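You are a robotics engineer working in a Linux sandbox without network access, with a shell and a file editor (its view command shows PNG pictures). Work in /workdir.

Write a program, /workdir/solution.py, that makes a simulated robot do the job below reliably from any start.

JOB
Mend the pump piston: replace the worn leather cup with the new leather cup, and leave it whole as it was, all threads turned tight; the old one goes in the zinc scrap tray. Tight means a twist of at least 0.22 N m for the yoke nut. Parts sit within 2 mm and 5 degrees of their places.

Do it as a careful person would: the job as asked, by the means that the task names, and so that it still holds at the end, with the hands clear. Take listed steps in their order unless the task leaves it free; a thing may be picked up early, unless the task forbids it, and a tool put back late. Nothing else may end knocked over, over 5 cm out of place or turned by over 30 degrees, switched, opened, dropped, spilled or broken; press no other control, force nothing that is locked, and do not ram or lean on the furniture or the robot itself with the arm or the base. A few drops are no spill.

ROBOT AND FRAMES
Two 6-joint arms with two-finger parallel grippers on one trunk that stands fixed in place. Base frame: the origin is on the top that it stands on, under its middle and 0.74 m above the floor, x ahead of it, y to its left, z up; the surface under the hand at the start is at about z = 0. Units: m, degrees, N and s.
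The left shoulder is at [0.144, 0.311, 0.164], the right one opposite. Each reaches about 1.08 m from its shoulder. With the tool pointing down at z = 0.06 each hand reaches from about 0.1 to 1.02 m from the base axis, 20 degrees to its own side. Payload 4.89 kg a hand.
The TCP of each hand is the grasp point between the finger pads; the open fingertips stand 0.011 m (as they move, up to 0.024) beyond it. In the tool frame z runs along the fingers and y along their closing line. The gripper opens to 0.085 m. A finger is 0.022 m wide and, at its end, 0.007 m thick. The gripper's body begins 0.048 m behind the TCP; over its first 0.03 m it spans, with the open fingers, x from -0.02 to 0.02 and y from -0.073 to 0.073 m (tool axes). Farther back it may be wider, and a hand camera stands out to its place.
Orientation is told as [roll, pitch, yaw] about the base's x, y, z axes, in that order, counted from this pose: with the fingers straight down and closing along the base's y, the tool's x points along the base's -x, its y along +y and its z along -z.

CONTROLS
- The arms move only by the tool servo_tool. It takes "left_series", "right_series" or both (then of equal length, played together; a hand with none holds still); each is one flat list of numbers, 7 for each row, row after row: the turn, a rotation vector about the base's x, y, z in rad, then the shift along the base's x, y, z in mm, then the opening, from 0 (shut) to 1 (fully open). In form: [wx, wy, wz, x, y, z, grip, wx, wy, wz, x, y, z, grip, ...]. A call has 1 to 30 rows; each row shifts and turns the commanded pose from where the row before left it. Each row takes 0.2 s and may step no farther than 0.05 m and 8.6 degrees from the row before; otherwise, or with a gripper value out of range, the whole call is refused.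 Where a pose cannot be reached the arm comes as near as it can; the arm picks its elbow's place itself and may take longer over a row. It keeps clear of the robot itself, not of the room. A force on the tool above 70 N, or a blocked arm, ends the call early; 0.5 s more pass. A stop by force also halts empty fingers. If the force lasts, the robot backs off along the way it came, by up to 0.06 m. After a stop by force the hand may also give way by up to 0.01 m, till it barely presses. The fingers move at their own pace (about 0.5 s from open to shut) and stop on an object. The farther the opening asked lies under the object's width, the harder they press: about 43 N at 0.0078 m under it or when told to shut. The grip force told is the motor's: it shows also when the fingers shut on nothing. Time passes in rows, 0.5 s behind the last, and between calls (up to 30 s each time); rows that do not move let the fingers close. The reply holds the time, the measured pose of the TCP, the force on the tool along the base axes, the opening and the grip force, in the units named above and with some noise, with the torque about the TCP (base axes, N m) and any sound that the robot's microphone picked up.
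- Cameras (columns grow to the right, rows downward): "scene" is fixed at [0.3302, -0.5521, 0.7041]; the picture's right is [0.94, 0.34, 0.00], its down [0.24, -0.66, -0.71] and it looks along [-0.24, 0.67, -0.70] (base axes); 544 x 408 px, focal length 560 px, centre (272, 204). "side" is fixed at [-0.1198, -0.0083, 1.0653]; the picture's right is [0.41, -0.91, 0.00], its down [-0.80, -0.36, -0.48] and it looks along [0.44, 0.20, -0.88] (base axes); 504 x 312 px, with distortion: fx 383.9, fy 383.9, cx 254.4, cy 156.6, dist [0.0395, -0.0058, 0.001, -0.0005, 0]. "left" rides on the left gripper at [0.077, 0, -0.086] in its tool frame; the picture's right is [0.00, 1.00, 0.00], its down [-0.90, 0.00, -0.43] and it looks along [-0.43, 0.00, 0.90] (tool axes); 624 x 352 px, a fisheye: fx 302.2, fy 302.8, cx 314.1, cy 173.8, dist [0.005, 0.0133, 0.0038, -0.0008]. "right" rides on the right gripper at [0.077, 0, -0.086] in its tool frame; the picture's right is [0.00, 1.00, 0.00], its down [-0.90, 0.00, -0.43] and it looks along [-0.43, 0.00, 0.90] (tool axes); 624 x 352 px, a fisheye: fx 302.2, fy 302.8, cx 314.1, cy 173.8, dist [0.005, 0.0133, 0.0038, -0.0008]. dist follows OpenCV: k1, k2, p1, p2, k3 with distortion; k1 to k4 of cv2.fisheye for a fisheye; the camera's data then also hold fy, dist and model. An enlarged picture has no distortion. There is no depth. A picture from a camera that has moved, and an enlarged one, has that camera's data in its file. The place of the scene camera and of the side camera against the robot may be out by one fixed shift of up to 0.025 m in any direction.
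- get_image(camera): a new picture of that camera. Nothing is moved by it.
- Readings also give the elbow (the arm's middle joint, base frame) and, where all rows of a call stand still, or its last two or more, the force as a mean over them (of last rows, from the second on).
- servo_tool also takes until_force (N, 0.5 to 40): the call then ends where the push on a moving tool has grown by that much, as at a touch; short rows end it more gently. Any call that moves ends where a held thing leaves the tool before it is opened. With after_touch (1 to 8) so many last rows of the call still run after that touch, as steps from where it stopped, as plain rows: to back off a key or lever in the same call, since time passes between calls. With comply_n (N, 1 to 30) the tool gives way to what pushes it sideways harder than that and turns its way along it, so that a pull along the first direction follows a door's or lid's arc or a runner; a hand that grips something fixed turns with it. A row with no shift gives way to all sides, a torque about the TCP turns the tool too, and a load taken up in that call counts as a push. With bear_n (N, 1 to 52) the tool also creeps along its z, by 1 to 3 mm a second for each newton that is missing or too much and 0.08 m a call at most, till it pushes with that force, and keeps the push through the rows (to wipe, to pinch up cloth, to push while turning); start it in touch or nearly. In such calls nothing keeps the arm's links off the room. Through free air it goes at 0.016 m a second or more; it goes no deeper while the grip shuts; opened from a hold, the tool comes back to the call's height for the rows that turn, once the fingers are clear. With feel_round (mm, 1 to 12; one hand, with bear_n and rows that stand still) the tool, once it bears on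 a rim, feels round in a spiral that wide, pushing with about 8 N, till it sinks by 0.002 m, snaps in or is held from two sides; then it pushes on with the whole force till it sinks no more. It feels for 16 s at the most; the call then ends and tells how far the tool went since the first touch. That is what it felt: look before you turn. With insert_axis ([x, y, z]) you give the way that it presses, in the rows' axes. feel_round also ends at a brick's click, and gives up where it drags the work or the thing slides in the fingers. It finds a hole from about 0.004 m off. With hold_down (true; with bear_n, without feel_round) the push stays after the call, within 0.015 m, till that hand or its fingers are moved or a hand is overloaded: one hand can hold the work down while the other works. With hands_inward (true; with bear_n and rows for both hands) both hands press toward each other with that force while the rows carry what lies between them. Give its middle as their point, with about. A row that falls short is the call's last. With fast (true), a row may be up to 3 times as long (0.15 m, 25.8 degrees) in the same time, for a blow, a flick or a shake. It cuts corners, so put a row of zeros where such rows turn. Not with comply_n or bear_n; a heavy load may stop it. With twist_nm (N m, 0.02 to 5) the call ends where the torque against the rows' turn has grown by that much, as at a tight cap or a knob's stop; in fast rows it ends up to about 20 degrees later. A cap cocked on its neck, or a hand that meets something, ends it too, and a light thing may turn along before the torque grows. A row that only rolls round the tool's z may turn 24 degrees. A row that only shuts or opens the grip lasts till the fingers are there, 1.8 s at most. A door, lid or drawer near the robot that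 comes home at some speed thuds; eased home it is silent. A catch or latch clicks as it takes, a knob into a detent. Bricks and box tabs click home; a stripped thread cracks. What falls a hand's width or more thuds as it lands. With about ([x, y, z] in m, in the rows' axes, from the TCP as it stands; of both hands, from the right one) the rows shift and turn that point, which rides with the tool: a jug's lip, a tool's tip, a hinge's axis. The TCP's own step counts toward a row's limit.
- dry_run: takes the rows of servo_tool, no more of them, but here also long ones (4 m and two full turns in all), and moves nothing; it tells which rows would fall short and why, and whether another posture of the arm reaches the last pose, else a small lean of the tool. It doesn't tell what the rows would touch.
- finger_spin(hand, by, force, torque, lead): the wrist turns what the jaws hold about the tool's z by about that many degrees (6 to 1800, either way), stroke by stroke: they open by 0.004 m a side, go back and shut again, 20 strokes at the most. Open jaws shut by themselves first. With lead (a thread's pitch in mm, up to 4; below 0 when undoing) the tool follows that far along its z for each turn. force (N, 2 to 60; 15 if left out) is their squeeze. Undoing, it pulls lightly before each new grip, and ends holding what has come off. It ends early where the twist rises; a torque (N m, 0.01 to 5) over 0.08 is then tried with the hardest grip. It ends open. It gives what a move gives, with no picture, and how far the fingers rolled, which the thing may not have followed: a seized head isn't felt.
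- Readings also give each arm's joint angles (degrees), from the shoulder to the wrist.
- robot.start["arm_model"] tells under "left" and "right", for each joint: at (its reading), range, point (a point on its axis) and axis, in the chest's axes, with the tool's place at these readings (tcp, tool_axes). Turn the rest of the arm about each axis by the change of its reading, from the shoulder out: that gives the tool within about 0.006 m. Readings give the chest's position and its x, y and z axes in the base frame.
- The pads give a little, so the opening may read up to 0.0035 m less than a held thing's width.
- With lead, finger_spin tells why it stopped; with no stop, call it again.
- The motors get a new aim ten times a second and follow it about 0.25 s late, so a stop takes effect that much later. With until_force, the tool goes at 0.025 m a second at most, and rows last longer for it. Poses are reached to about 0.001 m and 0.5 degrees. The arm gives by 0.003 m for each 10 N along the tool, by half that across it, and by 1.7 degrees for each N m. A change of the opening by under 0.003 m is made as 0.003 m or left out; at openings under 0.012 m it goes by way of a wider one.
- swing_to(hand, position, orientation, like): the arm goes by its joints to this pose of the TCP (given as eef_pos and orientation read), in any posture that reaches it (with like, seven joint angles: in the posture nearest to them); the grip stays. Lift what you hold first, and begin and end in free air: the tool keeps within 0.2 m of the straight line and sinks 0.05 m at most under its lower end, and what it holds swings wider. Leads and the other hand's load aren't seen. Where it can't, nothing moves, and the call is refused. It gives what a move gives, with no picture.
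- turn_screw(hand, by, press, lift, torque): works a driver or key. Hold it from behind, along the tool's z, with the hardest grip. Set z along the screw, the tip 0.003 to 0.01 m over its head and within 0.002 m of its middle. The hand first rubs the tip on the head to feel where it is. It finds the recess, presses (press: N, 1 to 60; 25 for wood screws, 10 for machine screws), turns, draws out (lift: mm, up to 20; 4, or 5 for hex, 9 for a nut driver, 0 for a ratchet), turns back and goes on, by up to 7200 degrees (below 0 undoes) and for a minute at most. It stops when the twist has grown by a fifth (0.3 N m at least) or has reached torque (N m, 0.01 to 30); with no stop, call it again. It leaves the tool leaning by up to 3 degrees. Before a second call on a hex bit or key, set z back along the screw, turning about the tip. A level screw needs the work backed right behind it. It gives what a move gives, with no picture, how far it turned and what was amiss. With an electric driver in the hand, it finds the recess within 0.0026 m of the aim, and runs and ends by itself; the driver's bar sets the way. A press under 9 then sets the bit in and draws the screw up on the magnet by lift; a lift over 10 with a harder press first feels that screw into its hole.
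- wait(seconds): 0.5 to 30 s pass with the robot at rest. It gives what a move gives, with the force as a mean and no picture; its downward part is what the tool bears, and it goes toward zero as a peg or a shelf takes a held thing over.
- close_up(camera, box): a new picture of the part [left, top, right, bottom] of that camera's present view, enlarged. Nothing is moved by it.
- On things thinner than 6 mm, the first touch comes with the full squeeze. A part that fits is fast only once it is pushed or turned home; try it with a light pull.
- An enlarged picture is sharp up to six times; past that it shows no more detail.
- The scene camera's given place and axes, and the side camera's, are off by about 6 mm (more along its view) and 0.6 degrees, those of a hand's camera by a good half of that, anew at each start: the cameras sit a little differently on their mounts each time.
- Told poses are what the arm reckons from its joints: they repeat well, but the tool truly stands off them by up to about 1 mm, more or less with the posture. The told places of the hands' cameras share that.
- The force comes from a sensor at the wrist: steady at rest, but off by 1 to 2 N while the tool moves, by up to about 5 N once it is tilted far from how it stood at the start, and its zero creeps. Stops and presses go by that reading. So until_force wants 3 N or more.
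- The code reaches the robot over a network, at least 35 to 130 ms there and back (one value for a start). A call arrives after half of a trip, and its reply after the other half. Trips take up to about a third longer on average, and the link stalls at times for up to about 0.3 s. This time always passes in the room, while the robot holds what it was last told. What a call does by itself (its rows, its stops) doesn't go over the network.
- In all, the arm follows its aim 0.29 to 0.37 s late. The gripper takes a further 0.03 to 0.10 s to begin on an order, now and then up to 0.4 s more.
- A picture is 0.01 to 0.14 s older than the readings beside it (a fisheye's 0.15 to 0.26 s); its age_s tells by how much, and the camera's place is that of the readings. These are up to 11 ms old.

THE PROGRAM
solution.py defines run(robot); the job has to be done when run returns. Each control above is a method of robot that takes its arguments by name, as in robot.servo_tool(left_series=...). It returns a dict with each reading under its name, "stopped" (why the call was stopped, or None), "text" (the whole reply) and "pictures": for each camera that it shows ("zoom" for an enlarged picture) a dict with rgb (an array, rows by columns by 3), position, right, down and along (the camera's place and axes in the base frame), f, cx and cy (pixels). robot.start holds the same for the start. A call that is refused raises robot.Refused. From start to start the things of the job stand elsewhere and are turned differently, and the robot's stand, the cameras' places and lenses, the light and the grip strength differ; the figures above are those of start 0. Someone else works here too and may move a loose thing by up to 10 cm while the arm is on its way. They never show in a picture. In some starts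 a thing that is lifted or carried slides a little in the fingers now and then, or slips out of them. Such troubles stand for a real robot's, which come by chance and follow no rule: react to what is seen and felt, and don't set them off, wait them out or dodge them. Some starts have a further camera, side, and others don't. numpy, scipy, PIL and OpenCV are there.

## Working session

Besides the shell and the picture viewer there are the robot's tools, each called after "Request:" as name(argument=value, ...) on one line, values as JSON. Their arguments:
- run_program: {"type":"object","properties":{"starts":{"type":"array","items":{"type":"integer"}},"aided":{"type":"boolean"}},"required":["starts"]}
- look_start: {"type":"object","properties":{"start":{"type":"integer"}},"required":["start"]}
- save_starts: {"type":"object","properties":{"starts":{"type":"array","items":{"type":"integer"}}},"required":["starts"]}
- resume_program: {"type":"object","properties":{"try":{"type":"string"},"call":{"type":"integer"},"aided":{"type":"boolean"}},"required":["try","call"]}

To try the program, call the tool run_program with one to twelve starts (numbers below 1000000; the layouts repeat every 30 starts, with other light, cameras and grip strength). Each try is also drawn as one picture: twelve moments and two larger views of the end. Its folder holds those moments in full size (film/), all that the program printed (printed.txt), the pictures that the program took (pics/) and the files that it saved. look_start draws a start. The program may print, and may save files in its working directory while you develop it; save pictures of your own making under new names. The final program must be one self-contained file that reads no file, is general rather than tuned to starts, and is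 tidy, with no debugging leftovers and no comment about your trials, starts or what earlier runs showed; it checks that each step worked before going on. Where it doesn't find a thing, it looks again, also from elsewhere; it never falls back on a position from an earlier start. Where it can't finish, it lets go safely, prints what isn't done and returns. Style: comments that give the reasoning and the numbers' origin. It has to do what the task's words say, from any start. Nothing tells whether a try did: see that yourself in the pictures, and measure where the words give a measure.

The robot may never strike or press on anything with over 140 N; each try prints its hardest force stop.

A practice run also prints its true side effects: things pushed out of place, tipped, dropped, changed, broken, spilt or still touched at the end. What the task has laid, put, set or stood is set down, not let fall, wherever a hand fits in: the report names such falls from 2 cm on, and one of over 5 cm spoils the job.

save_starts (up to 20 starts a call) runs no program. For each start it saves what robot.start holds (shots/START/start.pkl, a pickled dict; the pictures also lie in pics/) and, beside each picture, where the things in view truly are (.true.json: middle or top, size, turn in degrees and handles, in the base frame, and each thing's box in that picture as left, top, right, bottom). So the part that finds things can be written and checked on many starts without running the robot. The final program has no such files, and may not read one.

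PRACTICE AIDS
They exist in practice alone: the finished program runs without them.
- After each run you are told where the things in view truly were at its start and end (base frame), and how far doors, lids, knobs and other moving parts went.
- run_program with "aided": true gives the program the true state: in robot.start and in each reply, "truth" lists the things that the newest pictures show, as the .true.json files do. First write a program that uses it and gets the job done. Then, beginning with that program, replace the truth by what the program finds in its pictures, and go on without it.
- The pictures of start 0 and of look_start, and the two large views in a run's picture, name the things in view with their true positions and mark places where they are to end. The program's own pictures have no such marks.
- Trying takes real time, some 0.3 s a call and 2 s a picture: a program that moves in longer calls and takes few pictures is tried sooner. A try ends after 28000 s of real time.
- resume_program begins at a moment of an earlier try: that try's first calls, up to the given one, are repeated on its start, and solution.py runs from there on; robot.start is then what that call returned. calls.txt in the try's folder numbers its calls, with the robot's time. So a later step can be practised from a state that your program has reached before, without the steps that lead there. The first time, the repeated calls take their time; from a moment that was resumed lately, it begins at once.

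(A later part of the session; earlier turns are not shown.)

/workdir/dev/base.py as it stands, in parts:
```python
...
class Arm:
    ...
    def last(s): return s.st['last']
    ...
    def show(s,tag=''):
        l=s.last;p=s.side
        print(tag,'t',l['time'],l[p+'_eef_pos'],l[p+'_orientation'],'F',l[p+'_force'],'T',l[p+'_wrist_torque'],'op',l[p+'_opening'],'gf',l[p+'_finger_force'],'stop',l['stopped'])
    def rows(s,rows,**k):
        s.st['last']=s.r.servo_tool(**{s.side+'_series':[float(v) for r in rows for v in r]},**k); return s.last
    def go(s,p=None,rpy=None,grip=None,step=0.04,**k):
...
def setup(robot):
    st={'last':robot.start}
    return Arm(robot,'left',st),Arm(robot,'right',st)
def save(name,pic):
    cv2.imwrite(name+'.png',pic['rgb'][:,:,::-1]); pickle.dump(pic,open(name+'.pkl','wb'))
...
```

Request:
run_program(starts=[7], aided=true)

```text
start 7: the program ran to its end; ended at 6 s after 10 calls; force stops 0; side effects: none; picture: runs/002_start7/film.png
truly, at the start (base frame, m): new leather cup middle [0.197, 0.35, 0.009], turned -146.0 degrees; spreader ring middle [0.2, 0.1, 0.076], turned -90.0 degrees; yoke nut middle [0.2, 0.1, 0.11], turned -90.0 degrees; worn leather cup middle [0.2, 0.1, 0.067], turned -90.0 degrees; scrap top [0.2, -0.15, 0.004], turned -90.0 degrees; tool box lid middle [0.519, 0.55, 0.167], turned to -0.0 degrees (shut 0.0, open 105.0); leaflet middle [0.487, 0.086, 0.133], turned -82.0 degrees; tool box middle [0.52, 0.55, 0.062], turned -92.0 degrees; pipe wrench middle [0.33, 0.57, 0.015], turned -84.0 degrees; oil can middle [0.42, -0.26, 0.093], turned -75.0 degrees
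truly, at the end (base frame, m): new leather cup middle [0.197, 0.35, 0.009], turned -146.0 degrees; spreader ring middle [0.2, 0.1, 0.076], turned -90.0 degrees; yoke nut middle [0.2, 0.1, 0.11], turned -90.0 degrees; worn leather cup middle [0.2, 0.1, 0.067], turned -90.0 degrees; scrap top [0.2, -0.15, 0.004], turned -90.0 degrees; tool box lid middle [0.519, 0.55, 0.167], turned to -0.0 degrees (shut 0.0, open 105.0); leaflet middle [0.487, 0.086, 0.133], turned -82.0 degrees; zinc scrap tray middle [0.2, -0.15, 0.011], turned -90.0 degrees; tool box middle [0.52, 0.55, 0.062], turned -92.0 degrees; pipe wrench middle [0.33, 0.57, 0.015], turned -84.0 degrees
truly, parts that move: tool box lid turns from 0 (shut) to 105 (open) degrees: -0 at the start, -0 to -0 on the way, -0 at the end
, 'tilt': 0, 'foot_top_z': [0.0, 0.186], 'handles': [[0.444, -0.348, 0.06]]}]
3.89 times; it has an f, cx and cy of its own
{'position': array([-0.0748,  0.0009,  0.8238]), 'right': array([ 0.0115, -0.9999,  0.    ]), 'down': array([-0.848 , -0.0097, -0.5299]), 'along': array([ 0.5299,  0.0061, -0.848 ]), 'f': 868.4, 'cx': 376.9, 'cy': 326.4, 'age_s': 0.107} (408, 544, 3)
 t 2.4 [0.2502, 0.0903, 0.36] [0.0, -0.1, 0.0] F [-0.2, -0.2, 0.5] T [0.05, -0.03, 0.0] op 0.0852 gf 0.1 stop None
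time: 2.4
left_eef_pos: [0.5665, 0.5547, 0.3747]
left_orientation: [0.0, 0.0, 0.0]
left_force: [-0.1, -0.1, 0.1]
left_wrist_torque: [0.02, -0.01, 0.0]
left_opening: 0.0852
left_finger_force: 0.1
left_joint angles: [-29.7, 2.1, 0.0, 83.8, 85.9, 90.0, -29.7]
left_elbow: [0.0771, 0.422, 0.589]
right_eef_pos: [0.2502, 0.0903, 0.36]
right_orientation: [0.0, -0.1, 0.0]
right_force: [-0.2, -0.2, 0.5]
right_wrist_torque: [0.05, -0.03, 0.0]
right_opening: 0.0852
right_finger_force: 0.1
right_joint angles: [55.4, 4.8, 0.0, 83.0, 87.9, 90.1, 55.4]
right_elbow: [0.075, -0.3861, 0.5877]
right joints allow a turn about the tool's z of: [120.0, -230.0]
chest position: [0.0002, -0.0001, 0.1639]
chest axes: [[1.0, 0.0, 0.0], [0.0, 1.0, 0.0], [0.0, 0.0, 1.0]]
head pan, tilt: [0.7, 58.0]
dict_keys(['stopped', 'text', 'time', 'left_eef_pos', 'left_orientation', 'left_force', 'left_wrist_torque', 'left_opening', 'left_finger_force', 'left_joint angles', 'left_elbow', 'right_eef_pos', 'right_orientation', 'right_force', 'right_wrist_torque', 'right_opening', 'right_finger_force', 'right_joint angles', 'right_elbow', "right joints allow a turn about the tool's z of", 'chest position', 'chest axes', 'head pan, tilt', 'truth', 'pictures']) dict_keys([])
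 t 4.0 [0.3295, 0.0898, 0.3004] [0.1, -29.6, -0.1] F [-1.2, -0.5, 1.9] T [0.02, -0.02, 0.05] op 0.0852 gf 0.1 stop None
{'position': array([0.2202, 0.0905, 0.3382]), 'right': array([-2.e-04,  1.e+00,  8.e-04]), 'down': array([ 5.713e-01, -5.000e-04,  8.208e-01]), 'along': array([ 8.208e-01,  5.000e-04, -5.713e-01]), 'f': 470.4, 'cx': 321.6, 'cy': 405.6, 'age_s': 0.235} (624, 624, 3)
 t 5.9 [0.2006, 0.1, 0.1793] [0.0, -0.5, 0.0] F [-0.7, 0.1, 0.4] T [0.0, -0.1, 0.0] op 0.0852 gf 0.0 stop None
{'position': array([0.1229, 0.101 , 0.266 ]), 'right': array([-0.e+00,  1.e+00, -4.e-04]), 'down': array([8.992e-01, 3.000e-04, 4.375e-01]), 'along': array([ 4.375e-01, -4.000e-04, -8.992e-01]), 'f': 1113.8, 'cx': 320.3, 'cy': 367.5, 'age_s': 0.218} (624, 624, 3)
```

```bash
cd /workdir; ls -R runs/002_start7 | head -60; cat runs/002_start7/calls.txt | cut -c1-200
```

```text
runs/002_start7:
a.pkl
a.png
b.pkl
b.png
bz.pkl
bz.png
c.pkl
c.png
calls.txt
cz.pkl
cz.png
film
film.png
leaf.pkl
leaf.png
pics
printed.txt
solution.py
sz.pkl
sz.png

runs/002_start7/film:
00_0s.png
01_0s.png
02_0s.png
03_6s.png
04_6s.png
05_6s.png
06_6s.png
07_6s.png
08_6s.png
09_6s.png
10_6s.png
11_6s.png

runs/002_start7/pics:
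000_left.json
000_left.png
000_right.json
000_right.png
000_scene.json
000_scene.png
000_side.json
000_side.png
001_zoom.json
001_zoom.png
003_right.json
003_right.png
005_right.json
005_right.png
006_zoom.json
006_zoom.png
009_right.json
009_right.png
010_zoom.json
010_zoom.png
011_zoom.json
011_zoom.png
1 0.1 s close_up
2 2.4 s servo_tool
3 2.5 s get_image
4 4.0 s servo_tool
5 4.1 s get_image
6 4.2 s close_up
7 5.9 s servo_tool
8 6.0 s get_image
9 6.1 s close_up
10 6.2 s close_up
```

View /workdir/runs/002_start7/film.png

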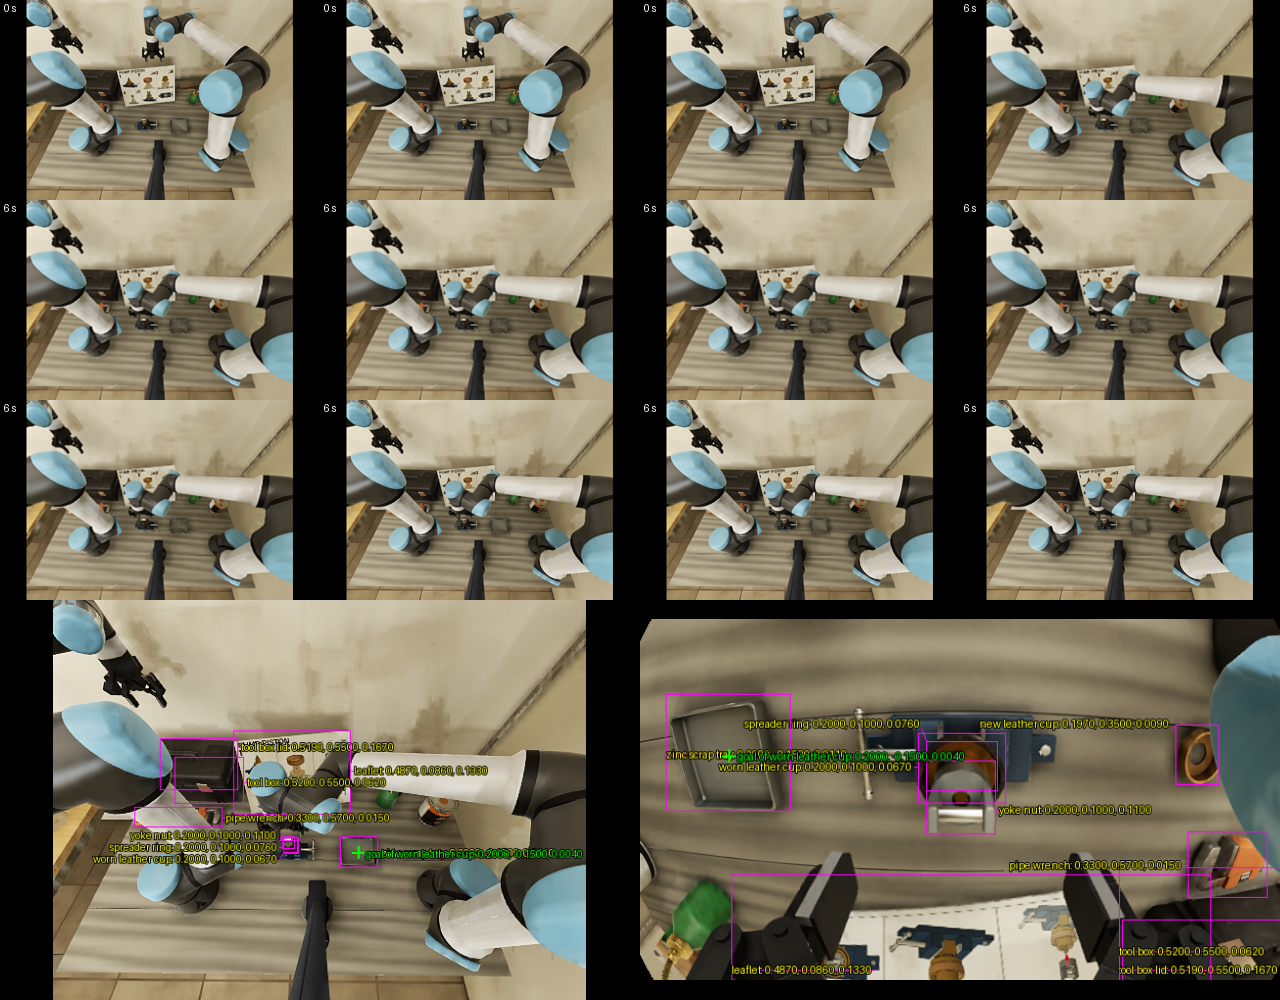

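```bash
cd /workdir; cat > mont.py <<'E'
import sys
from PIL import Image
out=sys.argv[1]; cols=int(sys.argv[2]); w=int(sys.argv[3]); ims=[]
for f in sys.argv[4:]:
    rot=f.endswith('@'); im=Image.open(f.rstrip('@')).convert('RGB')
    if rot: im=im.rotate(180)
    ims.append(im.resize((w,int(im.height*w/im.width)),Image.LANCZOS))
h=max(i.height for i in ims); rows=(len(ims)+cols-1)//cols
W=Image.new('RGB',(w*cols,h*rows))
for i,im in enumerate(ims): W.paste(im,((i%cols)*w,(i//cols)*h))
W.save('/workdir/pics/'+out+'.png')
E
cd runs/002_start7; python3 ../../mont.py m1 2 800 leaf.png bz.png@ cz.png@ sz.png
```

```text
(no output)
```

View /workdir/pics/m1.png

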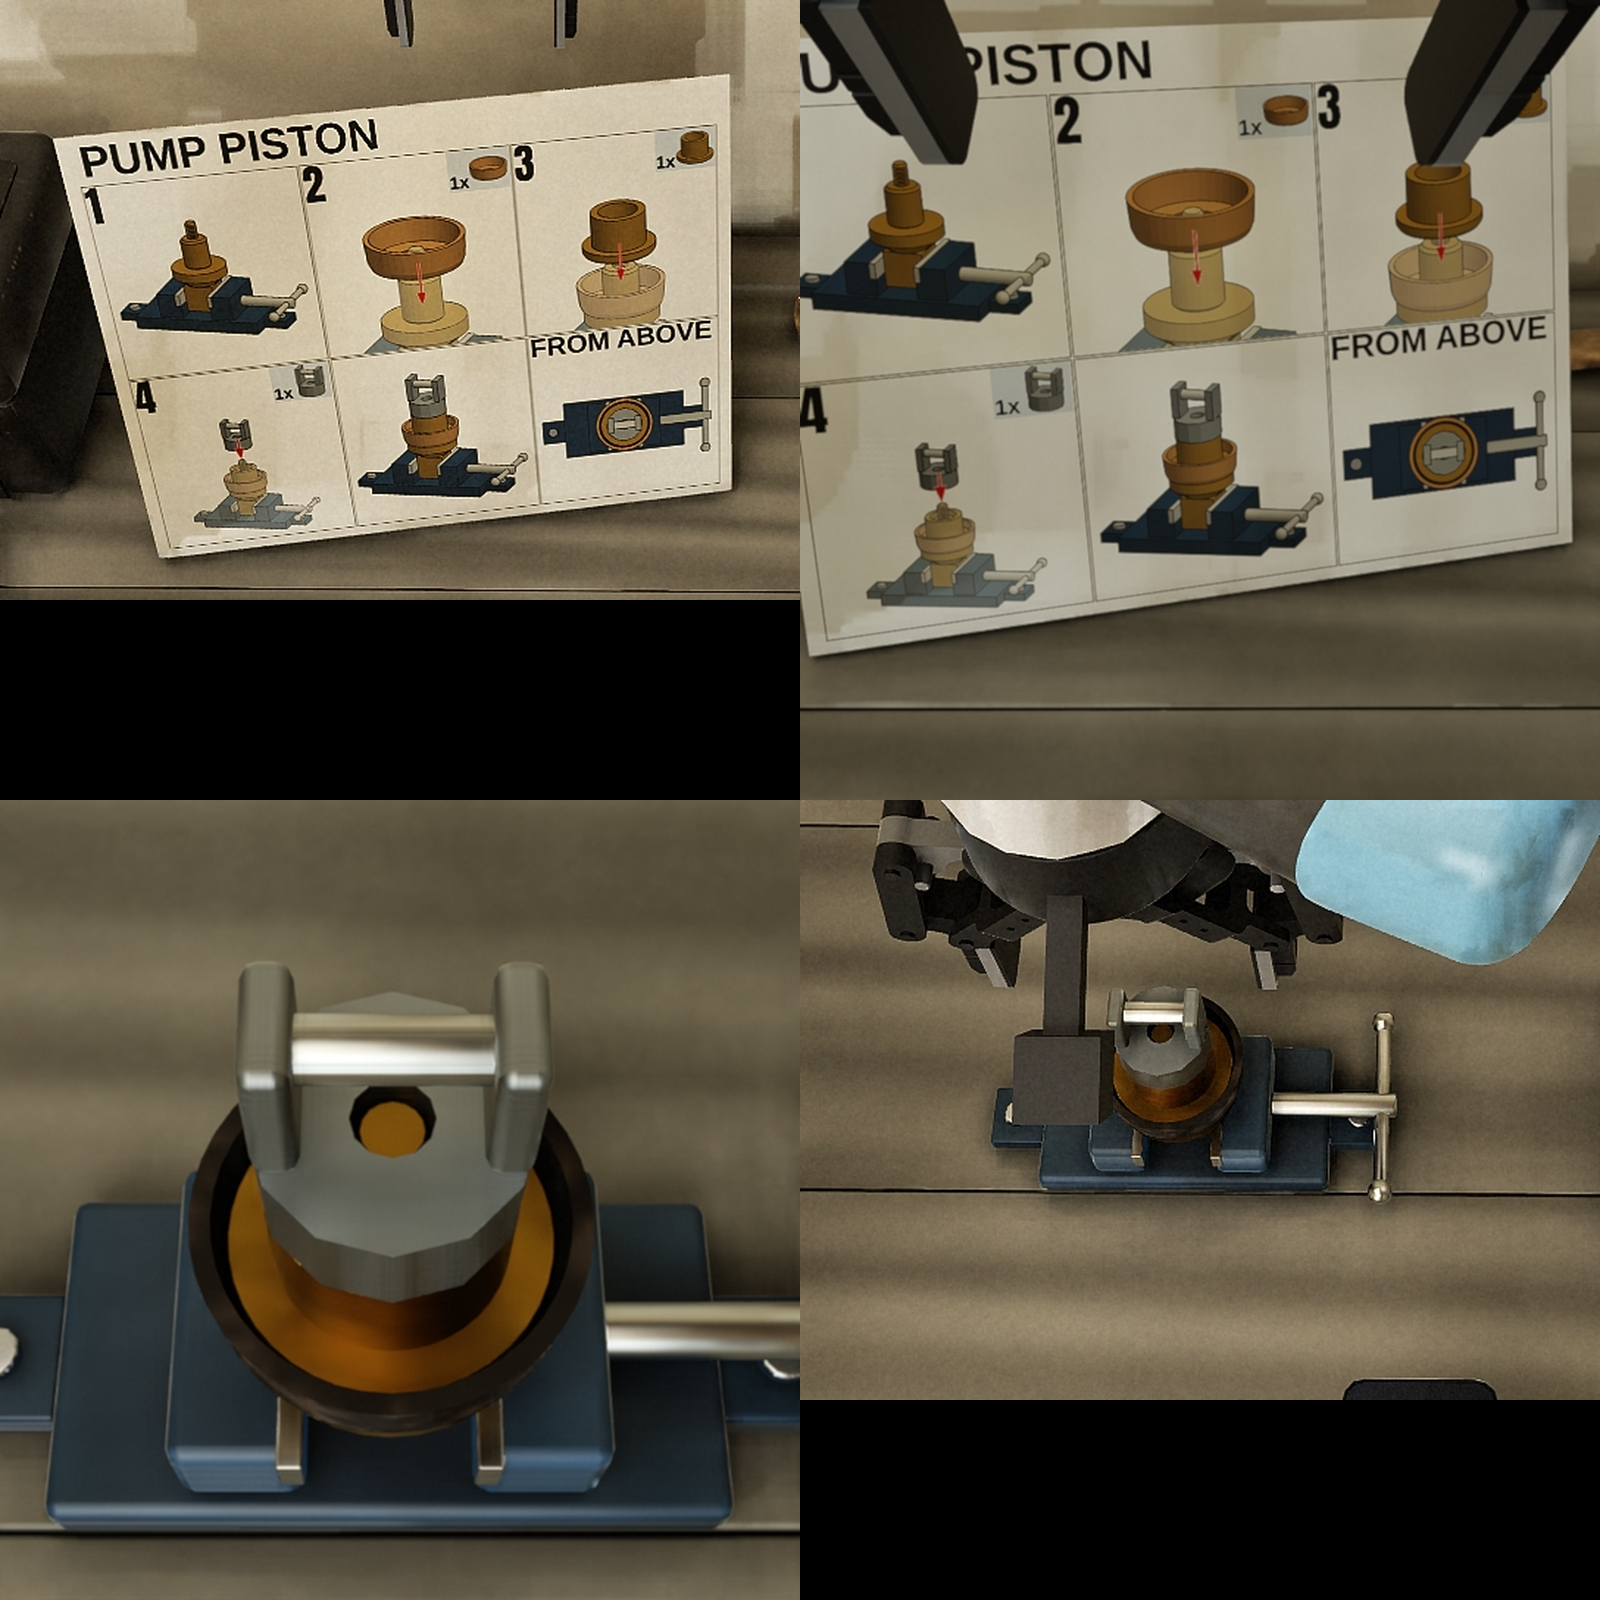

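```bash
cd /workdir; cat >> dev/base.py <<'E'
def tr(robot,names=('yoke nut','spreader ring','worn leather cup','new leather cup'),cam='right',tag=None):
    r=robot.get_image(camera=cam)
    if tag: save(tag,r['pictures'][cam])
    T={t['name']:t for t in r['truth']}
    for n in names:
        if n in T: print('    ',n,T[n]['centre'],T[n]['yaw'],T[n]['tilt'],T[n]['foot_top_z'])
    return T
def extra(r):
    return [l for l in r['text'].split('\n') if not l.startswith(('left_','right_','chest','time','head'))]
def zoom(robot,tag,box,cam='right'):
    r=robot.close_up(camera=cam,box=box); save(tag,r['pictures']['zoom'])
E
cat > dev/e2.py <<'E'
def run(robot):
    L,R=setup(robot)
    c=np.array([0.3,0.1])
    R.go([*c,0.36]); R.go([*c,0.18],grip=0.6); R.show()
    R.go([*c,0.114],[0,0,0]); R.show();R.go([*c,0.114],[0,0,0]); R.show()
    tr(robot,tag='a')
    R.go(grip=0.3); R.show()
    tr(robot,tag='b')
    for i in range(6):
        R.st['last']=robot.finger_spin(hand='right',by=-360,force=30,lead=-1.5); R.show('spin'); print(extra(R.last))
        tr(robot,names=['yoke nut'],tag=f's{i}')
        if R.last['right_finger_force']>5: break
E
cat dev/base.py dev/e2.py > solution.py
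```

```text
(no output)
```

Request:
run_program(starts=[4], aided=true)

```text
start 4: the program ran to its end; ended at 214 s after 19 calls; force stops 0; side effects: none; picture: runs/003_start4/film.png
truly, at the start (base frame, m): new leather cup middle [0.243, 0.285, 0.009], turned 166.0 degrees; spreader ring middle [0.3, 0.1, 0.076], turned -90.0 degrees; yoke nut middle [0.3, 0.1, 0.11], turned -90.0 degrees; worn leather cup middle [0.3, 0.1, 0.067], turned -90.0 degrees; scrap top [0.3, -0.15, 0.004], turned -90.0 degrees; tool box lid middle [0.619, 0.55, 0.167], turned to -0.0 degrees (shut 0.0, open 105.0); tool box middle [0.62, 0.55, 0.062], turned -92.0 degrees; leaflet middle [0.612, 0.101, 0.133], turned -80.0 degrees; pipe wrench middle [0.43, 0.57, 0.015], turned -84.0 degrees; oil can middle [0.52, -0.259, 0.093], turned -75.0 degrees; zinc scrap tray middle [0.3, -0.15, 0.011], turned -90.0 degrees
truly, at the end (base frame, m): new leather cup middle [0.243, 0.285, 0.009], turned 166.0 degrees; spreader ring middle [0.3, 0.1, 0.076], turned -90.0 degrees; yoke nut middle [0.3, 0.1, 0.119], turned -89.0 degrees; worn leather cup middle [0.3, 0.1, 0.067], turned -90.0 degrees; scrap top [0.3, -0.15, 0.004], turned -90.0 degrees; tool box lid middle [0.619, 0.55, 0.167], turned to -0.0 degrees (shut 0.0, open 105.0); zinc scrap tray middle [0.3, -0.15, 0.011], turned -90.0 degrees; leaflet middle [0.612, 0.101, 0.133], turned -80.0 degrees; tool box middle [0.62, 0.55, 0.062], turned -92.0 degrees; pipe wrench middle [0.43, 0.57, 0.015], turned -84.0 degrees
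truly, parts that move: tool box lid turns from 0 (shut) to 105 (open) degrees: -0 at the start, -0 to -0 on the way, -0 at the end
 t 3.9 [0.2997, 0.0993, 0.1802] [-0.1, 0.0, 0.0] F [0.2, -0.1, 0.1] T [0.02, 0.02, 0.01] op 0.0512 gf 0.0 stop None
 t 5.0 [0.3005, 0.0997, 0.1136] [-0.1, 0.0, 0.0] F [-0.1, -0.2, -0.4] T [0.03, -0.03, 0.02] op 0.0512 gf 0.0 stop None
 t 5.9 [0.2994, 0.1003, 0.1146] [-0.1, -0.1, 0.0] F [0.2, 0.1, -0.6] T [0.0, 0.02, 0.0] op 0.0512 gf 0.0 stop None
     yoke nut [0.3, 0.1, 0.11] -90.0 0 [0.09, 0.13]
     spreader ring [0.3, 0.1, 0.076] -90.0 0 [0.062, 0.09]
     worn leather cup [0.3, 0.1, 0.067] -90.0 0 [0.058, 0.075]
     new leather cup [0.243, 0.285, 0.009] 166.0 0 [0.0, 0.017]
 t 7.1 [0.2995, 0.1003, 0.1148] [-0.1, -0.1, 0.0] F [-0.4, -0.6, 1.7] T [-0.09, 0.05, 0.02] op 0.0359 gf 42.0 stop None
     yoke nut [0.3, 0.1, 0.11] -90.0 0 [0.09, 0.13]
     spreader ring [0.3, 0.1, 0.076] -90.0 0 [0.062, 0.09]
     worn leather cup [0.3, 0.1, 0.067] -90.0 0 [0.058, 0.075]
     new leather cup [0.243, 0.285, 0.009] 166.0 0 [0.0, 0.017]
spin t 33.4 [0.3002, 0.1001, 0.1161] [0.2, 0.0, -179.8] F [0.5, -0.3, 0.1] T [0.04, 0.06, 0.01] op 0.054 gf 0.2 stop None
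['fingers rolled: -360.0', 'strokes: 3']
     yoke nut [0.3, 0.1, 0.111] -90.0 0 [0.091, 0.131]
spin t 69.2 [0.2995, 0.1, 0.1178] [-0.2, -0.1, 179.8] F [-0.7, -0.1, 0.0] T [0.03, -0.1, -0.02] op 0.054 gf 0.0 stop None
['fingers rolled: -360.0', 'strokes: 3']
     yoke nut [0.3, 0.1, 0.113] -90.0 0 [0.093, 0.133]
spin t 105.1 [0.3006, 0.1004, 0.1191] [0.3, -0.2, 179.9] F [-0.9, 0.5, -0.2] T [-0.06, -0.13, 0.0] op 0.054 gf 0.1 stop None
['fingers rolled: -360.0', 'strokes: 3']
     yoke nut [0.3, 0.1, 0.114] -90.0 0 [0.094, 0.134]
spin t 141.2 [0.3003, 0.1, 0.1207] [0.1, 0.2, 180.0] F [-0.4, -0.1, -0.2] T [0.01, -0.06, 0.0] op 0.054 gf 0.0 stop None
['fingers rolled: -360.0', 'strokes: 3']
     yoke nut [0.3, 0.1, 0.116] -90.0 0 [0.096, 0.136]
spin t 177.0 [0.2995, 0.0999, 0.1227] [-0.3, 0.0, -180.0] F [-0.6, 0.4, 0.0] T [-0.05, -0.1, -0.01] op 0.054 gf 0.0 stop None
['fingers rolled: -360.0', 'strokes: 3']
     yoke nut [0.3, 0.1, 0.117] -89.0 0 [0.097, 0.137]
spin t 213.9 [0.2998, 0.1004, 0.1248] [-0.2, -0.1, 179.9] F [-0.6, -0.6, 0.7] T [0.08, -0.09, 0.01] op 0.054 gf 0.0 stop None
['fingers rolled: -360.0', 'strokes: 3']
     yoke nut [0.3, 0.1, 0.119] -89.0 0 [0.099, 0.139]
```

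```bash
cd /workdir; cat >> dev/base.py <<'E'
def fine(A,p,rpy=None,grip=None,**k):
    A.go(p,rpy,grip,**k)
    if A.last['stopped']: return
    for i in range(2):
        A.rows([[0]*6+[A.grip]]*2)
        if np.linalg.norm(np.array(p)-A.pos)<0.00025: break
        A.go(p,rpy)
E
cat > dev/e3.py <<'E'
def run(robot):
    L,R=setup(robot)
    c=np.array([0.3,0.1])
    for i in range(4):
        R.st['last']=robot.finger_spin(hand='right',by=-720,force=30,lead=-1.5); R.show('spin'); print(extra(R.last)); print([k for k in R.last if not k.startswith(('left','right'))])
        tr(robot,names=['yoke nut'],tag=f's{i}')
        if R.last['right_finger_force']>5: break
    R.grip=0.3
    R.go([*c,0.16]); R.show()
    R.go([*c,0.20],[0,0,90]); R.go([*c,0.20],[0,0,0]); R.show()
    tr(robot,tag='up')
E
cat dev/base.py dev/e3.py > solution.py
```

```text
(no output)
```

Request:
resume_program(try="003_start4", call=18, aided=true)

```text
start 4: the program ran to its end; ended at 241 s after 6 calls; force stops 0; side effects: pp yoke is still touched; picture: runs/004_start4/film.png
truly, at the start (base frame, m): new leather cup middle [0.243, 0.285, 0.009], turned 166.0 degrees; spreader ring middle [0.3, 0.1, 0.076], turned -90.0 degrees; yoke nut middle [0.3, 0.1, 0.11], turned -90.0 degrees; worn leather cup middle [0.3, 0.1, 0.067], turned -90.0 degrees; scrap top [0.3, -0.15, 0.004], turned -90.0 degrees; tool box lid middle [0.619, 0.55, 0.167], turned to -0.0 degrees (shut 0.0, open 105.0); tool box middle [0.62, 0.55, 0.062], turned -92.0 degrees; leaflet middle [0.612, 0.101, 0.133], turned -80.0 degrees; pipe wrench middle [0.43, 0.57, 0.015], turned -84.0 degrees; oil can middle [0.52, -0.259, 0.093], turned -75.0 degrees; zinc scrap tray middle [0.3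, -0.15, 0.011], turned -90.0 degrees
truly, at the end (base frame, m): new leather cup middle [0.243, 0.285, 0.009], turned 166.0 degrees; spreader ring middle [0.3, 0.1, 0.076], turned -90.0 degrees; yoke nut middle [0.3, 0.1, 0.194], turned -89.0 degrees; worn leather cup middle [0.3, 0.1, 0.067], turned -90.0 degrees; scrap top [0.3, -0.15, 0.004], turned -90.0 degrees; tool box lid middle [0.619, 0.55, 0.167], turned to -0.0 degrees (shut 0.0, open 105.0); zinc scrap tray middle [0.3, -0.15, 0.011], turned -90.0 degrees; leaflet middle [0.612, 0.101, 0.133], turned -80.0 degrees; tool box middle [0.62, 0.55, 0.062], turned -92.0 degrees; pipe wrench middle [0.43, 0.57, 0.015], turned -84.0 degrees
truly, parts that move: tool box lid turns from 0 (shut) to 105 (open) degrees: -0 at the start, -0 to -0 on the way, -0 at the end
spin t 232.8 [0.2999, 0.1, 0.1298] [-0.1, -0.3, -160.2] F [0.1, 0.6, -1.9] T [-0.09, 0.02, -0.01] op 0.0359 gf 42.7 stop it has come off its thread and is still held
['fingers rolled: -200.0', 'strokes: 2', 'stopped: it has come off its thread and is still held']
['stopped', 'text', 'time', 'chest position', 'chest axes', 'fingers rolled', 'strokes', 'truth', 'pictures']
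     yoke nut [0.3, 0.1, 0.124] 110.0 0 [0.104, 0.144]
 t 233.8 [0.2998, 0.0999, 0.1604] [-0.1, -0.3, -160.2] F [-0.3, 0.5, -1.3] T [-0.07, -0.04, -0.01] op 0.0359 gf 42.4 stop None
 t 240.4 [0.2998, 0.1002, 0.2002] [0.0, 0.1, 0.1] F [-0.1, 0.1, -1.8] T [-0.02, -0.02, 0.0] op 0.0359 gf 42.4 stop None
     yoke nut [0.3, 0.1, 0.194] -89.0 0 [0.174, 0.214]
     spreader ring [0.3, 0.1, 0.076] -90.0 0 [0.062, 0.09]
     worn leather cup [0.3, 0.1, 0.067] -90.0 0 [0.058, 0.075]
     new leather cup [0.243, 0.285, 0.009] 166.0 0 [0.0, 0.017]
```

```bash
cd /workdir; cat runs/004_start4/calls.txt | tail -8; cat > dev/e4.py <<'E'
def run(robot):
    L,R=setup(robot)
    c=np.array([0.3,0.1])
    R.grip=0.3
    pn=np.array([0.40,0.02]); pr=np.array([0.40,0.13])
    R.go([*pn,0.20]); R.go([*pn,0.04]); R.show()
    R.go([*pn,0.015],step=0.002,until_force=4); R.show('touch'); print(extra(R.last))
    R.go(grip=0.7); R.show(); print(extra(R.last))
    R.go([*pn,0.09]); tr(robot,tag='nut'); zoom(robot,'nutz',[232,110,392,270])
    R.go([*pn,0.16]); fine(R,[*c,0.16],[0,0,0]); tr(robot,tag='ring'); zoom(robot,'ringz',[232,90,392,250])
    fine(R,[*c,0.101],[0,0,0],grip=0.55); R.show()
    R.go(grip=0.28); R.show('ring grip'); tr(robot,tag='ringg')
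    for i in range(4):
        R.rows([[0,0,0,0,0,2,R.grip]]*2); R.show('pull')
    R.go([*c,0.16],step=0.01); R.show(); tr(robot,tag='ringup')
    R.go([*pr,0.16]); R.go([*pr,0.05]); R.go([*pr,0.025],step=0.002,until_force=4); R.show('touch'); print(extra(R.last))
    R.go(grip=0.7); R.go([*pr,0.09]); tr(robot,tag='ring2'); zoom(robot,'ring2z',[232,110,392,270])
    R.go([*pr,0.16],grip=1); fine(R,[*c,0.15],[0,0,0]); tr(robot,tag='cup'); zoom(robot,'cupz',[232,90,392,250])
    fine(R,[*c,0.079],[0,0,0],grip=0.85); R.show()
    for g in (0.70,0.66,0.62,0.58):
        R.go(grip=g); R.show('cup grip')
    tr(robot,tag='cupg')
    for i in range(4):
        R.rows([[0,0,0,0,0,2,R.grip]]*2); R.show('pull')
    R.go([*c,0.16],step=0.01); R.show(); tr(robot,tag='cupup')
    pt=np.array([0.3,-0.15])
    R.go([*pt,0.16]); R.go([*pt,0.04]); R.go([*pt,0.015],step=0.002,until_force=4); R.show('touch'); print(extra(R.last))
    R.go(grip=0.85); R.go([*pt,0.10]); tr(robot,tag='tray'); zoom(robot,'trayz',[232,90,392,250])
    R.go([*pt,0.16]); fine(R,[*c,0.15],[0,0,0]); tr(robot,tag='body'); zoom(robot,'bodyz',[232,90,392,250])
    fine(R,[0.27,0.1,0.15],[0,-35,0]); tr(robot,tag='body2'); zoom(robot,'body2z',[232,30,392,190])
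    pc=np.array([0.243,0.285])
    R.go([*pc,0.16],[0,0,0]); fine(R,[*pc,0.09],[0,0,0]); R.show(); tr(robot,tag='new'); zoom(robot,'newz',[232,90,392,250])
E
cat dev/base.py dev/e4.py > solution.py
```

```text
17 177.1 s get_image
18 213.9 s finger_spin
19 232.8 s finger_spin
20 232.8 s get_image
21 233.8 s servo_tool
22 237.3 s servo_tool
23 240.4 s servo_tool
24 240.5 s get_image
```

Request:
resume_program(try="004_start4", call=24, aided=true)

```text
start 4: the program ran to its end; ended at 330 s after 89 calls; force stops 0; side effects: none; picture: runs/005_start4/film.png
truly, at the start (base frame, m): new leather cup middle [0.243, 0.285, 0.009], turned 166.0 degrees; spreader ring middle [0.3, 0.1, 0.076], turned -90.0 degrees; yoke nut middle [0.3, 0.1, 0.11], turned -90.0 degrees; worn leather cup middle [0.3, 0.1, 0.067], turned -90.0 degrees; scrap top [0.3, -0.15, 0.004], turned -90.0 degrees; tool box lid middle [0.619, 0.55, 0.167], turned to -0.0 degrees (shut 0.0, open 105.0); tool box middle [0.62, 0.55, 0.062], turned -92.0 degrees; leaflet middle [0.612, 0.101, 0.133], turned -80.0 degrees; pipe wrench middle [0.43, 0.57, 0.015], turned -84.0 degrees; oil can middle [0.52, -0.259, 0.093], turned -75.0 degrees; zinc scrap tray middle [0.3, -0.15, 0.011], turned -90.0 degrees
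truly, at the end (base frame, m): new leather cup middle [0.243, 0.285, 0.009], turned 166.0 degrees; spreader ring middle [0.4, 0.13, 0.014], turned -90.0 degrees; yoke nut middle [0.4, 0.02, 0.02], turned -89.0 degrees; worn leather cup middle [0.3, -0.15, 0.013], turned -90.0 degrees; scrap top [0.3, -0.15, 0.004], turned -90.0 degrees; tool box lid middle [0.619, 0.55, 0.167], turned to -0.0 degrees (shut 0.0, open 105.0); tool box middle [0.62, 0.55, 0.062], turned -92.0 degrees; leaflet middle [0.612, 0.101, 0.133], turned -80.0 degrees; zinc scrap tray middle [0.3, -0.15, 0.011], turned -90.0 degrees; pipe wrench middle [0.43, 0.57, 0.015], turned -84.0 degrees
truly, parts that move: tool box lid turns from 0 (shut) to 105 (open) degrees: -0 at the start, -0 to -0 on the way, -0 at the end
.285, 0.009] 166.0 0 [0.0, 0.017]
pull t 294.5 [0.2998, 0.1, 0.0829] [-0.1, -0.4, -0.2] F [-0.3, 0.2, -0.2] T [-0.02, -0.04, 0.0] op 0.0567 gf 30.3 stop None
pull t 295.7 [0.3003, 0.1001, 0.0873] [-0.1, -0.5, -0.2] F [-0.8, 0.3, 0.5] T [-0.04, -0.11, 0.0] op 0.0567 gf 30.1 stop None
pull t 296.8 [0.3001, 0.1, 0.0908] [-0.1, -0.5, -0.2] F [-0.1, 0.0, 0.3] T [-0.01, -0.03, -0.01] op 0.0567 gf 31.1 stop None
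pull t 297.9 [0.3002, 0.1001, 0.0943] [-0.1, -0.5, -0.2] F [-0.2, -0.8, -0.4] T [0.11, -0.03, -0.01] op 0.0567 gf 30.6 stop None
 t 300.8 [0.3, 0.0999, 0.1609] [-0.1, -0.5, -0.2] F [0.4, 0.1, 0.0] T [-0.02, 0.07, -0.01] op 0.0527 gf 12.3 stop None
     yoke nut [0.4, 0.02, 0.02] -89.0 0 [0.0, 0.04]
     spreader ring [0.4, 0.13, 0.014] -90.0 0 [0.0, 0.028]
     worn leather cup [0.3, 0.1, 0.148] -90.0 0 [0.139, 0.156]
     new leather cup [0.243, 0.285, 0.009] 166.0 0 [0.0, 0.017]
touch t 307.0 [0.3005, -0.1504, 0.0254] [-0.1, -0.5, -0.2] F [0.0, -0.1, 1.2] T [0.02, -0.02, 0.02] op 0.0527 gf 12.3 stop stopped in row 10 (right hand): the force on the tool changed by as much as was asked; the commanded pose now lies on the row's line, as far along as the tool got
["right joints allow a turn about the tool's z of: [140.0, -200.0]", "stopped in row 10 (right hand): the force on the tool changed by as much as was asked; the commanded pose now lies on the row's line, as far along as the tool got"]
     yoke nut [0.4, 0.02, 0.02] -89.0 0 [0.0, 0.04]
     spreader ring [0.4, 0.13, 0.014] -90.0 0 [0.0, 0.028]
     worn leather cup [0.3, -0.15, 0.013] -90.0 0 [0.004, 0.021]
     new leather cup [0.243, 0.285, 0.009] 166.0 0 [0.0, 0.017]
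     yoke nut [0.4, 0.02, 0.02] -89.0 0 [0.0, 0.04]
     spreader ring [0.4, 0.13, 0.014] -90.0 0 [0.0, 0.028]
     worn leather cup [0.3, -0.15, 0.013] -90.0 0 [0.004, 0.021]
     new leather cup [0.243, 0.285, 0.009] 166.0 0 [0.0, 0.017]
     yoke nut [0.4, 0.02, 0.02] -89.0 0 [0.0, 0.04]
     spreader ring [0.4, 0.13, 0.014] -90.0 0 [0.0, 0.028]
     worn leather cup [0.3, -0.15, 0.013] -90.0 0 [0.004, 0.021]
     new leather cup [0.243, 0.285, 0.009] 166.0 0 [0.0, 0.017]
 t 329.6 [0.2556, 0.2017, 0.1555] [0.1, -15.7, -0.1] F [-1.4, -0.2, -0.1] T [0.07, -0.18, -0.01] op 0.0729 gf 0.0 stop None
     yoke nut [0.4, 0.02, 0.02] -89.0 0 [0.0, 0.04]
     spreader ring [0.4, 0.13, 0.014] -90.0 0 [0.0, 0.028]
     worn leather cup [0.3, -0.15, 0.013] -90.0 0 [0.004, 0.021]
     new leather cup [0.243, 0.285, 0.009] 166.0 0 [0.0, 0.017]
```

```bash
cd /workdir; grep -v '^     ' runs/005_start4/printed.txt | cut -c1-200 | head -22; cd runs/005_start4;  python3 ../../mont.py m1 3 620 nutz.png@ ringz.png@ ring2z.png@ cupz.png@ trayz.png@ bodyz.png@ body2z.png@ ringg.png@ cupup.png@
```

```text
 t 243.6 [0.3999, 0.0198, 0.0402] [0.1, 0.1, 0.2] F [0.3, 0.0, -0.7] T [0.0, 0.05, 0.01] op 0.0359 gf 42.4 stop None
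touch t 246.2 [0.3999, 0.0202, 0.026] [0.1, 0.1, 0.2] F [-1.5, 0.2, 1.3] T [-0.03, -0.25, 0.0] op 0.0359 gf 42.2 stop stopped in row 10 (right hand): the force on the tool changed by as much as was as
["right joints allow a turn about the tool's z of: [130.0, -210.0]", "stopped in row 10 (right hand): the force on the tool changed by as much as was asked; the commanded pose now lies on the row's li
 t 247.3 [0.3999, 0.0202, 0.026] [0.1, 0.1, 0.2] F [-1.3, 0.5, 0.8] T [-0.07, -0.19, 0.0] op 0.0601 gf 0.0 stop None
["right joints allow a turn about the tool's z of: [130.0, -210.0]"]
 t 260.9 [0.3001, 0.1003, 0.1006] [0.2, 0.0, 0.3] F [0.0, 0.4, 1.3] T [-0.05, 0.0, 0.01] op 0.0473 gf 0.1 stop None
ring grip t 262.0 [0.3, 0.1002, 0.1009] [0.2, 0.0, 0.3] F [-0.1, 0.3, 0.8] T [-0.04, -0.03, 0.0] op 0.0349 gf 43.5 stop None
pull t 263.4 [0.3, 0.1001, 0.1045] [0.2, 0.0, 0.3] F [-0.1, 0.1, -0.8] T [-0.01, -0.02, -0.01] op 0.0349 gf 42.5 stop None
pull t 264.5 [0.2999, 0.0998, 0.1095] [0.2, 0.0, 0.3] F [-0.2, -0.6, -1.5] T [0.08, -0.03, 0.0] op 0.0349 gf 42.6 stop None
pull t 265.6 [0.2999, 0.0998, 0.1133] [0.2, 0.0, 0.3] F [-0.5, 0.4, -1.5] T [-0.06, -0.06, 0.0] op 0.0349 gf 42.8 stop None
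pull t 266.8 [0.2997, 0.1, 0.1176] [0.2, 0.0, 0.3] F [0.2, -0.3, -1.0] T [0.05, 0.03, -0.01] op 0.0349 gf 42.8 stop None
 t 268.5 [0.3005, 0.099, 0.1597] [0.2, 0.0, 0.2] F [-0.1, -0.6, -1.7] T [0.09, -0.02, -0.01] op 0.0349 gf 42.7 stop None
touch t 273.4 [0.3998, 0.1304, 0.0395] [0.2, 0.0, 0.3] F [0.0, 0.4, 0.8] T [0.0, -0.03, 0.01] op 0.0349 gf 43.0 stop stopped in row 8 (right hand): the force on the tool changed by as much as was aske
["right joints allow a turn about the tool's z of: [120.0, -220.0]", "stopped in row 8 (right hand): the force on the tool changed by as much as was asked; the commanded pose now lies on the row's lin
 t 287.7 [0.2999, 0.0999, 0.0788] [-0.1, -0.5, -0.2] F [-0.1, 0.2, 0.0] T [-0.03, -0.03, 0.01] op 0.0725 gf 0.1 stop None
cup grip t 289.3 [0.2999, 0.0999, 0.0788] [-0.1, -0.5, -0.2] F [0.1, 0.3, 0.0] T [-0.05, 0.0, 0.01] op 0.0592 gf 0.0 stop None
cup grip t 290.9 [0.2999, 0.0999, 0.0788] [-0.1, -0.5, -0.2] F [-0.4, 0.2, 0.0] T [-0.02, -0.07, 0.01] op 0.0565 gf 0.6 stop None
cup grip t 292.2 [0.2999, 0.1, 0.0791] [-0.1, -0.5, -0.2] F [-0.5, -0.4, 1.9] T [0.02, -0.05, 0.0] op 0.054 gf 7.8 stop None
cup grip t 293.3 [0.2999, 0.0999, 0.0789] [-0.1, -0.5, -0.2] F [-0.3, 0.6, -0.3] T [-0.09, -0.05, 0.0] op 0.0565 gf 29.1 stop None
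pull t 294.5 [0.2998, 0.1, 0.0829] [-0.1, -0.4, -0.2] F [-0.3, 0.2, -0.2] T [-0.02, -0.04, 0.0] op 0.0567 gf 30.3 stop None
pull t 295.7 [0.3003, 0.1001, 0.0873] [-0.1, -0.5, -0.2] F [-0.8, 0.3, 0.5] T [-0.04, -0.11, 0.0] op 0.0567 gf 30.1 stop None
pull t 296.8 [0.3001, 0.1, 0.0908] [-0.1, -0.5, -0.2] F [-0.1, 0.0, 0.3] T [-0.01, -0.03, -0.01] op 0.0567 gf 31.1 stop None
```

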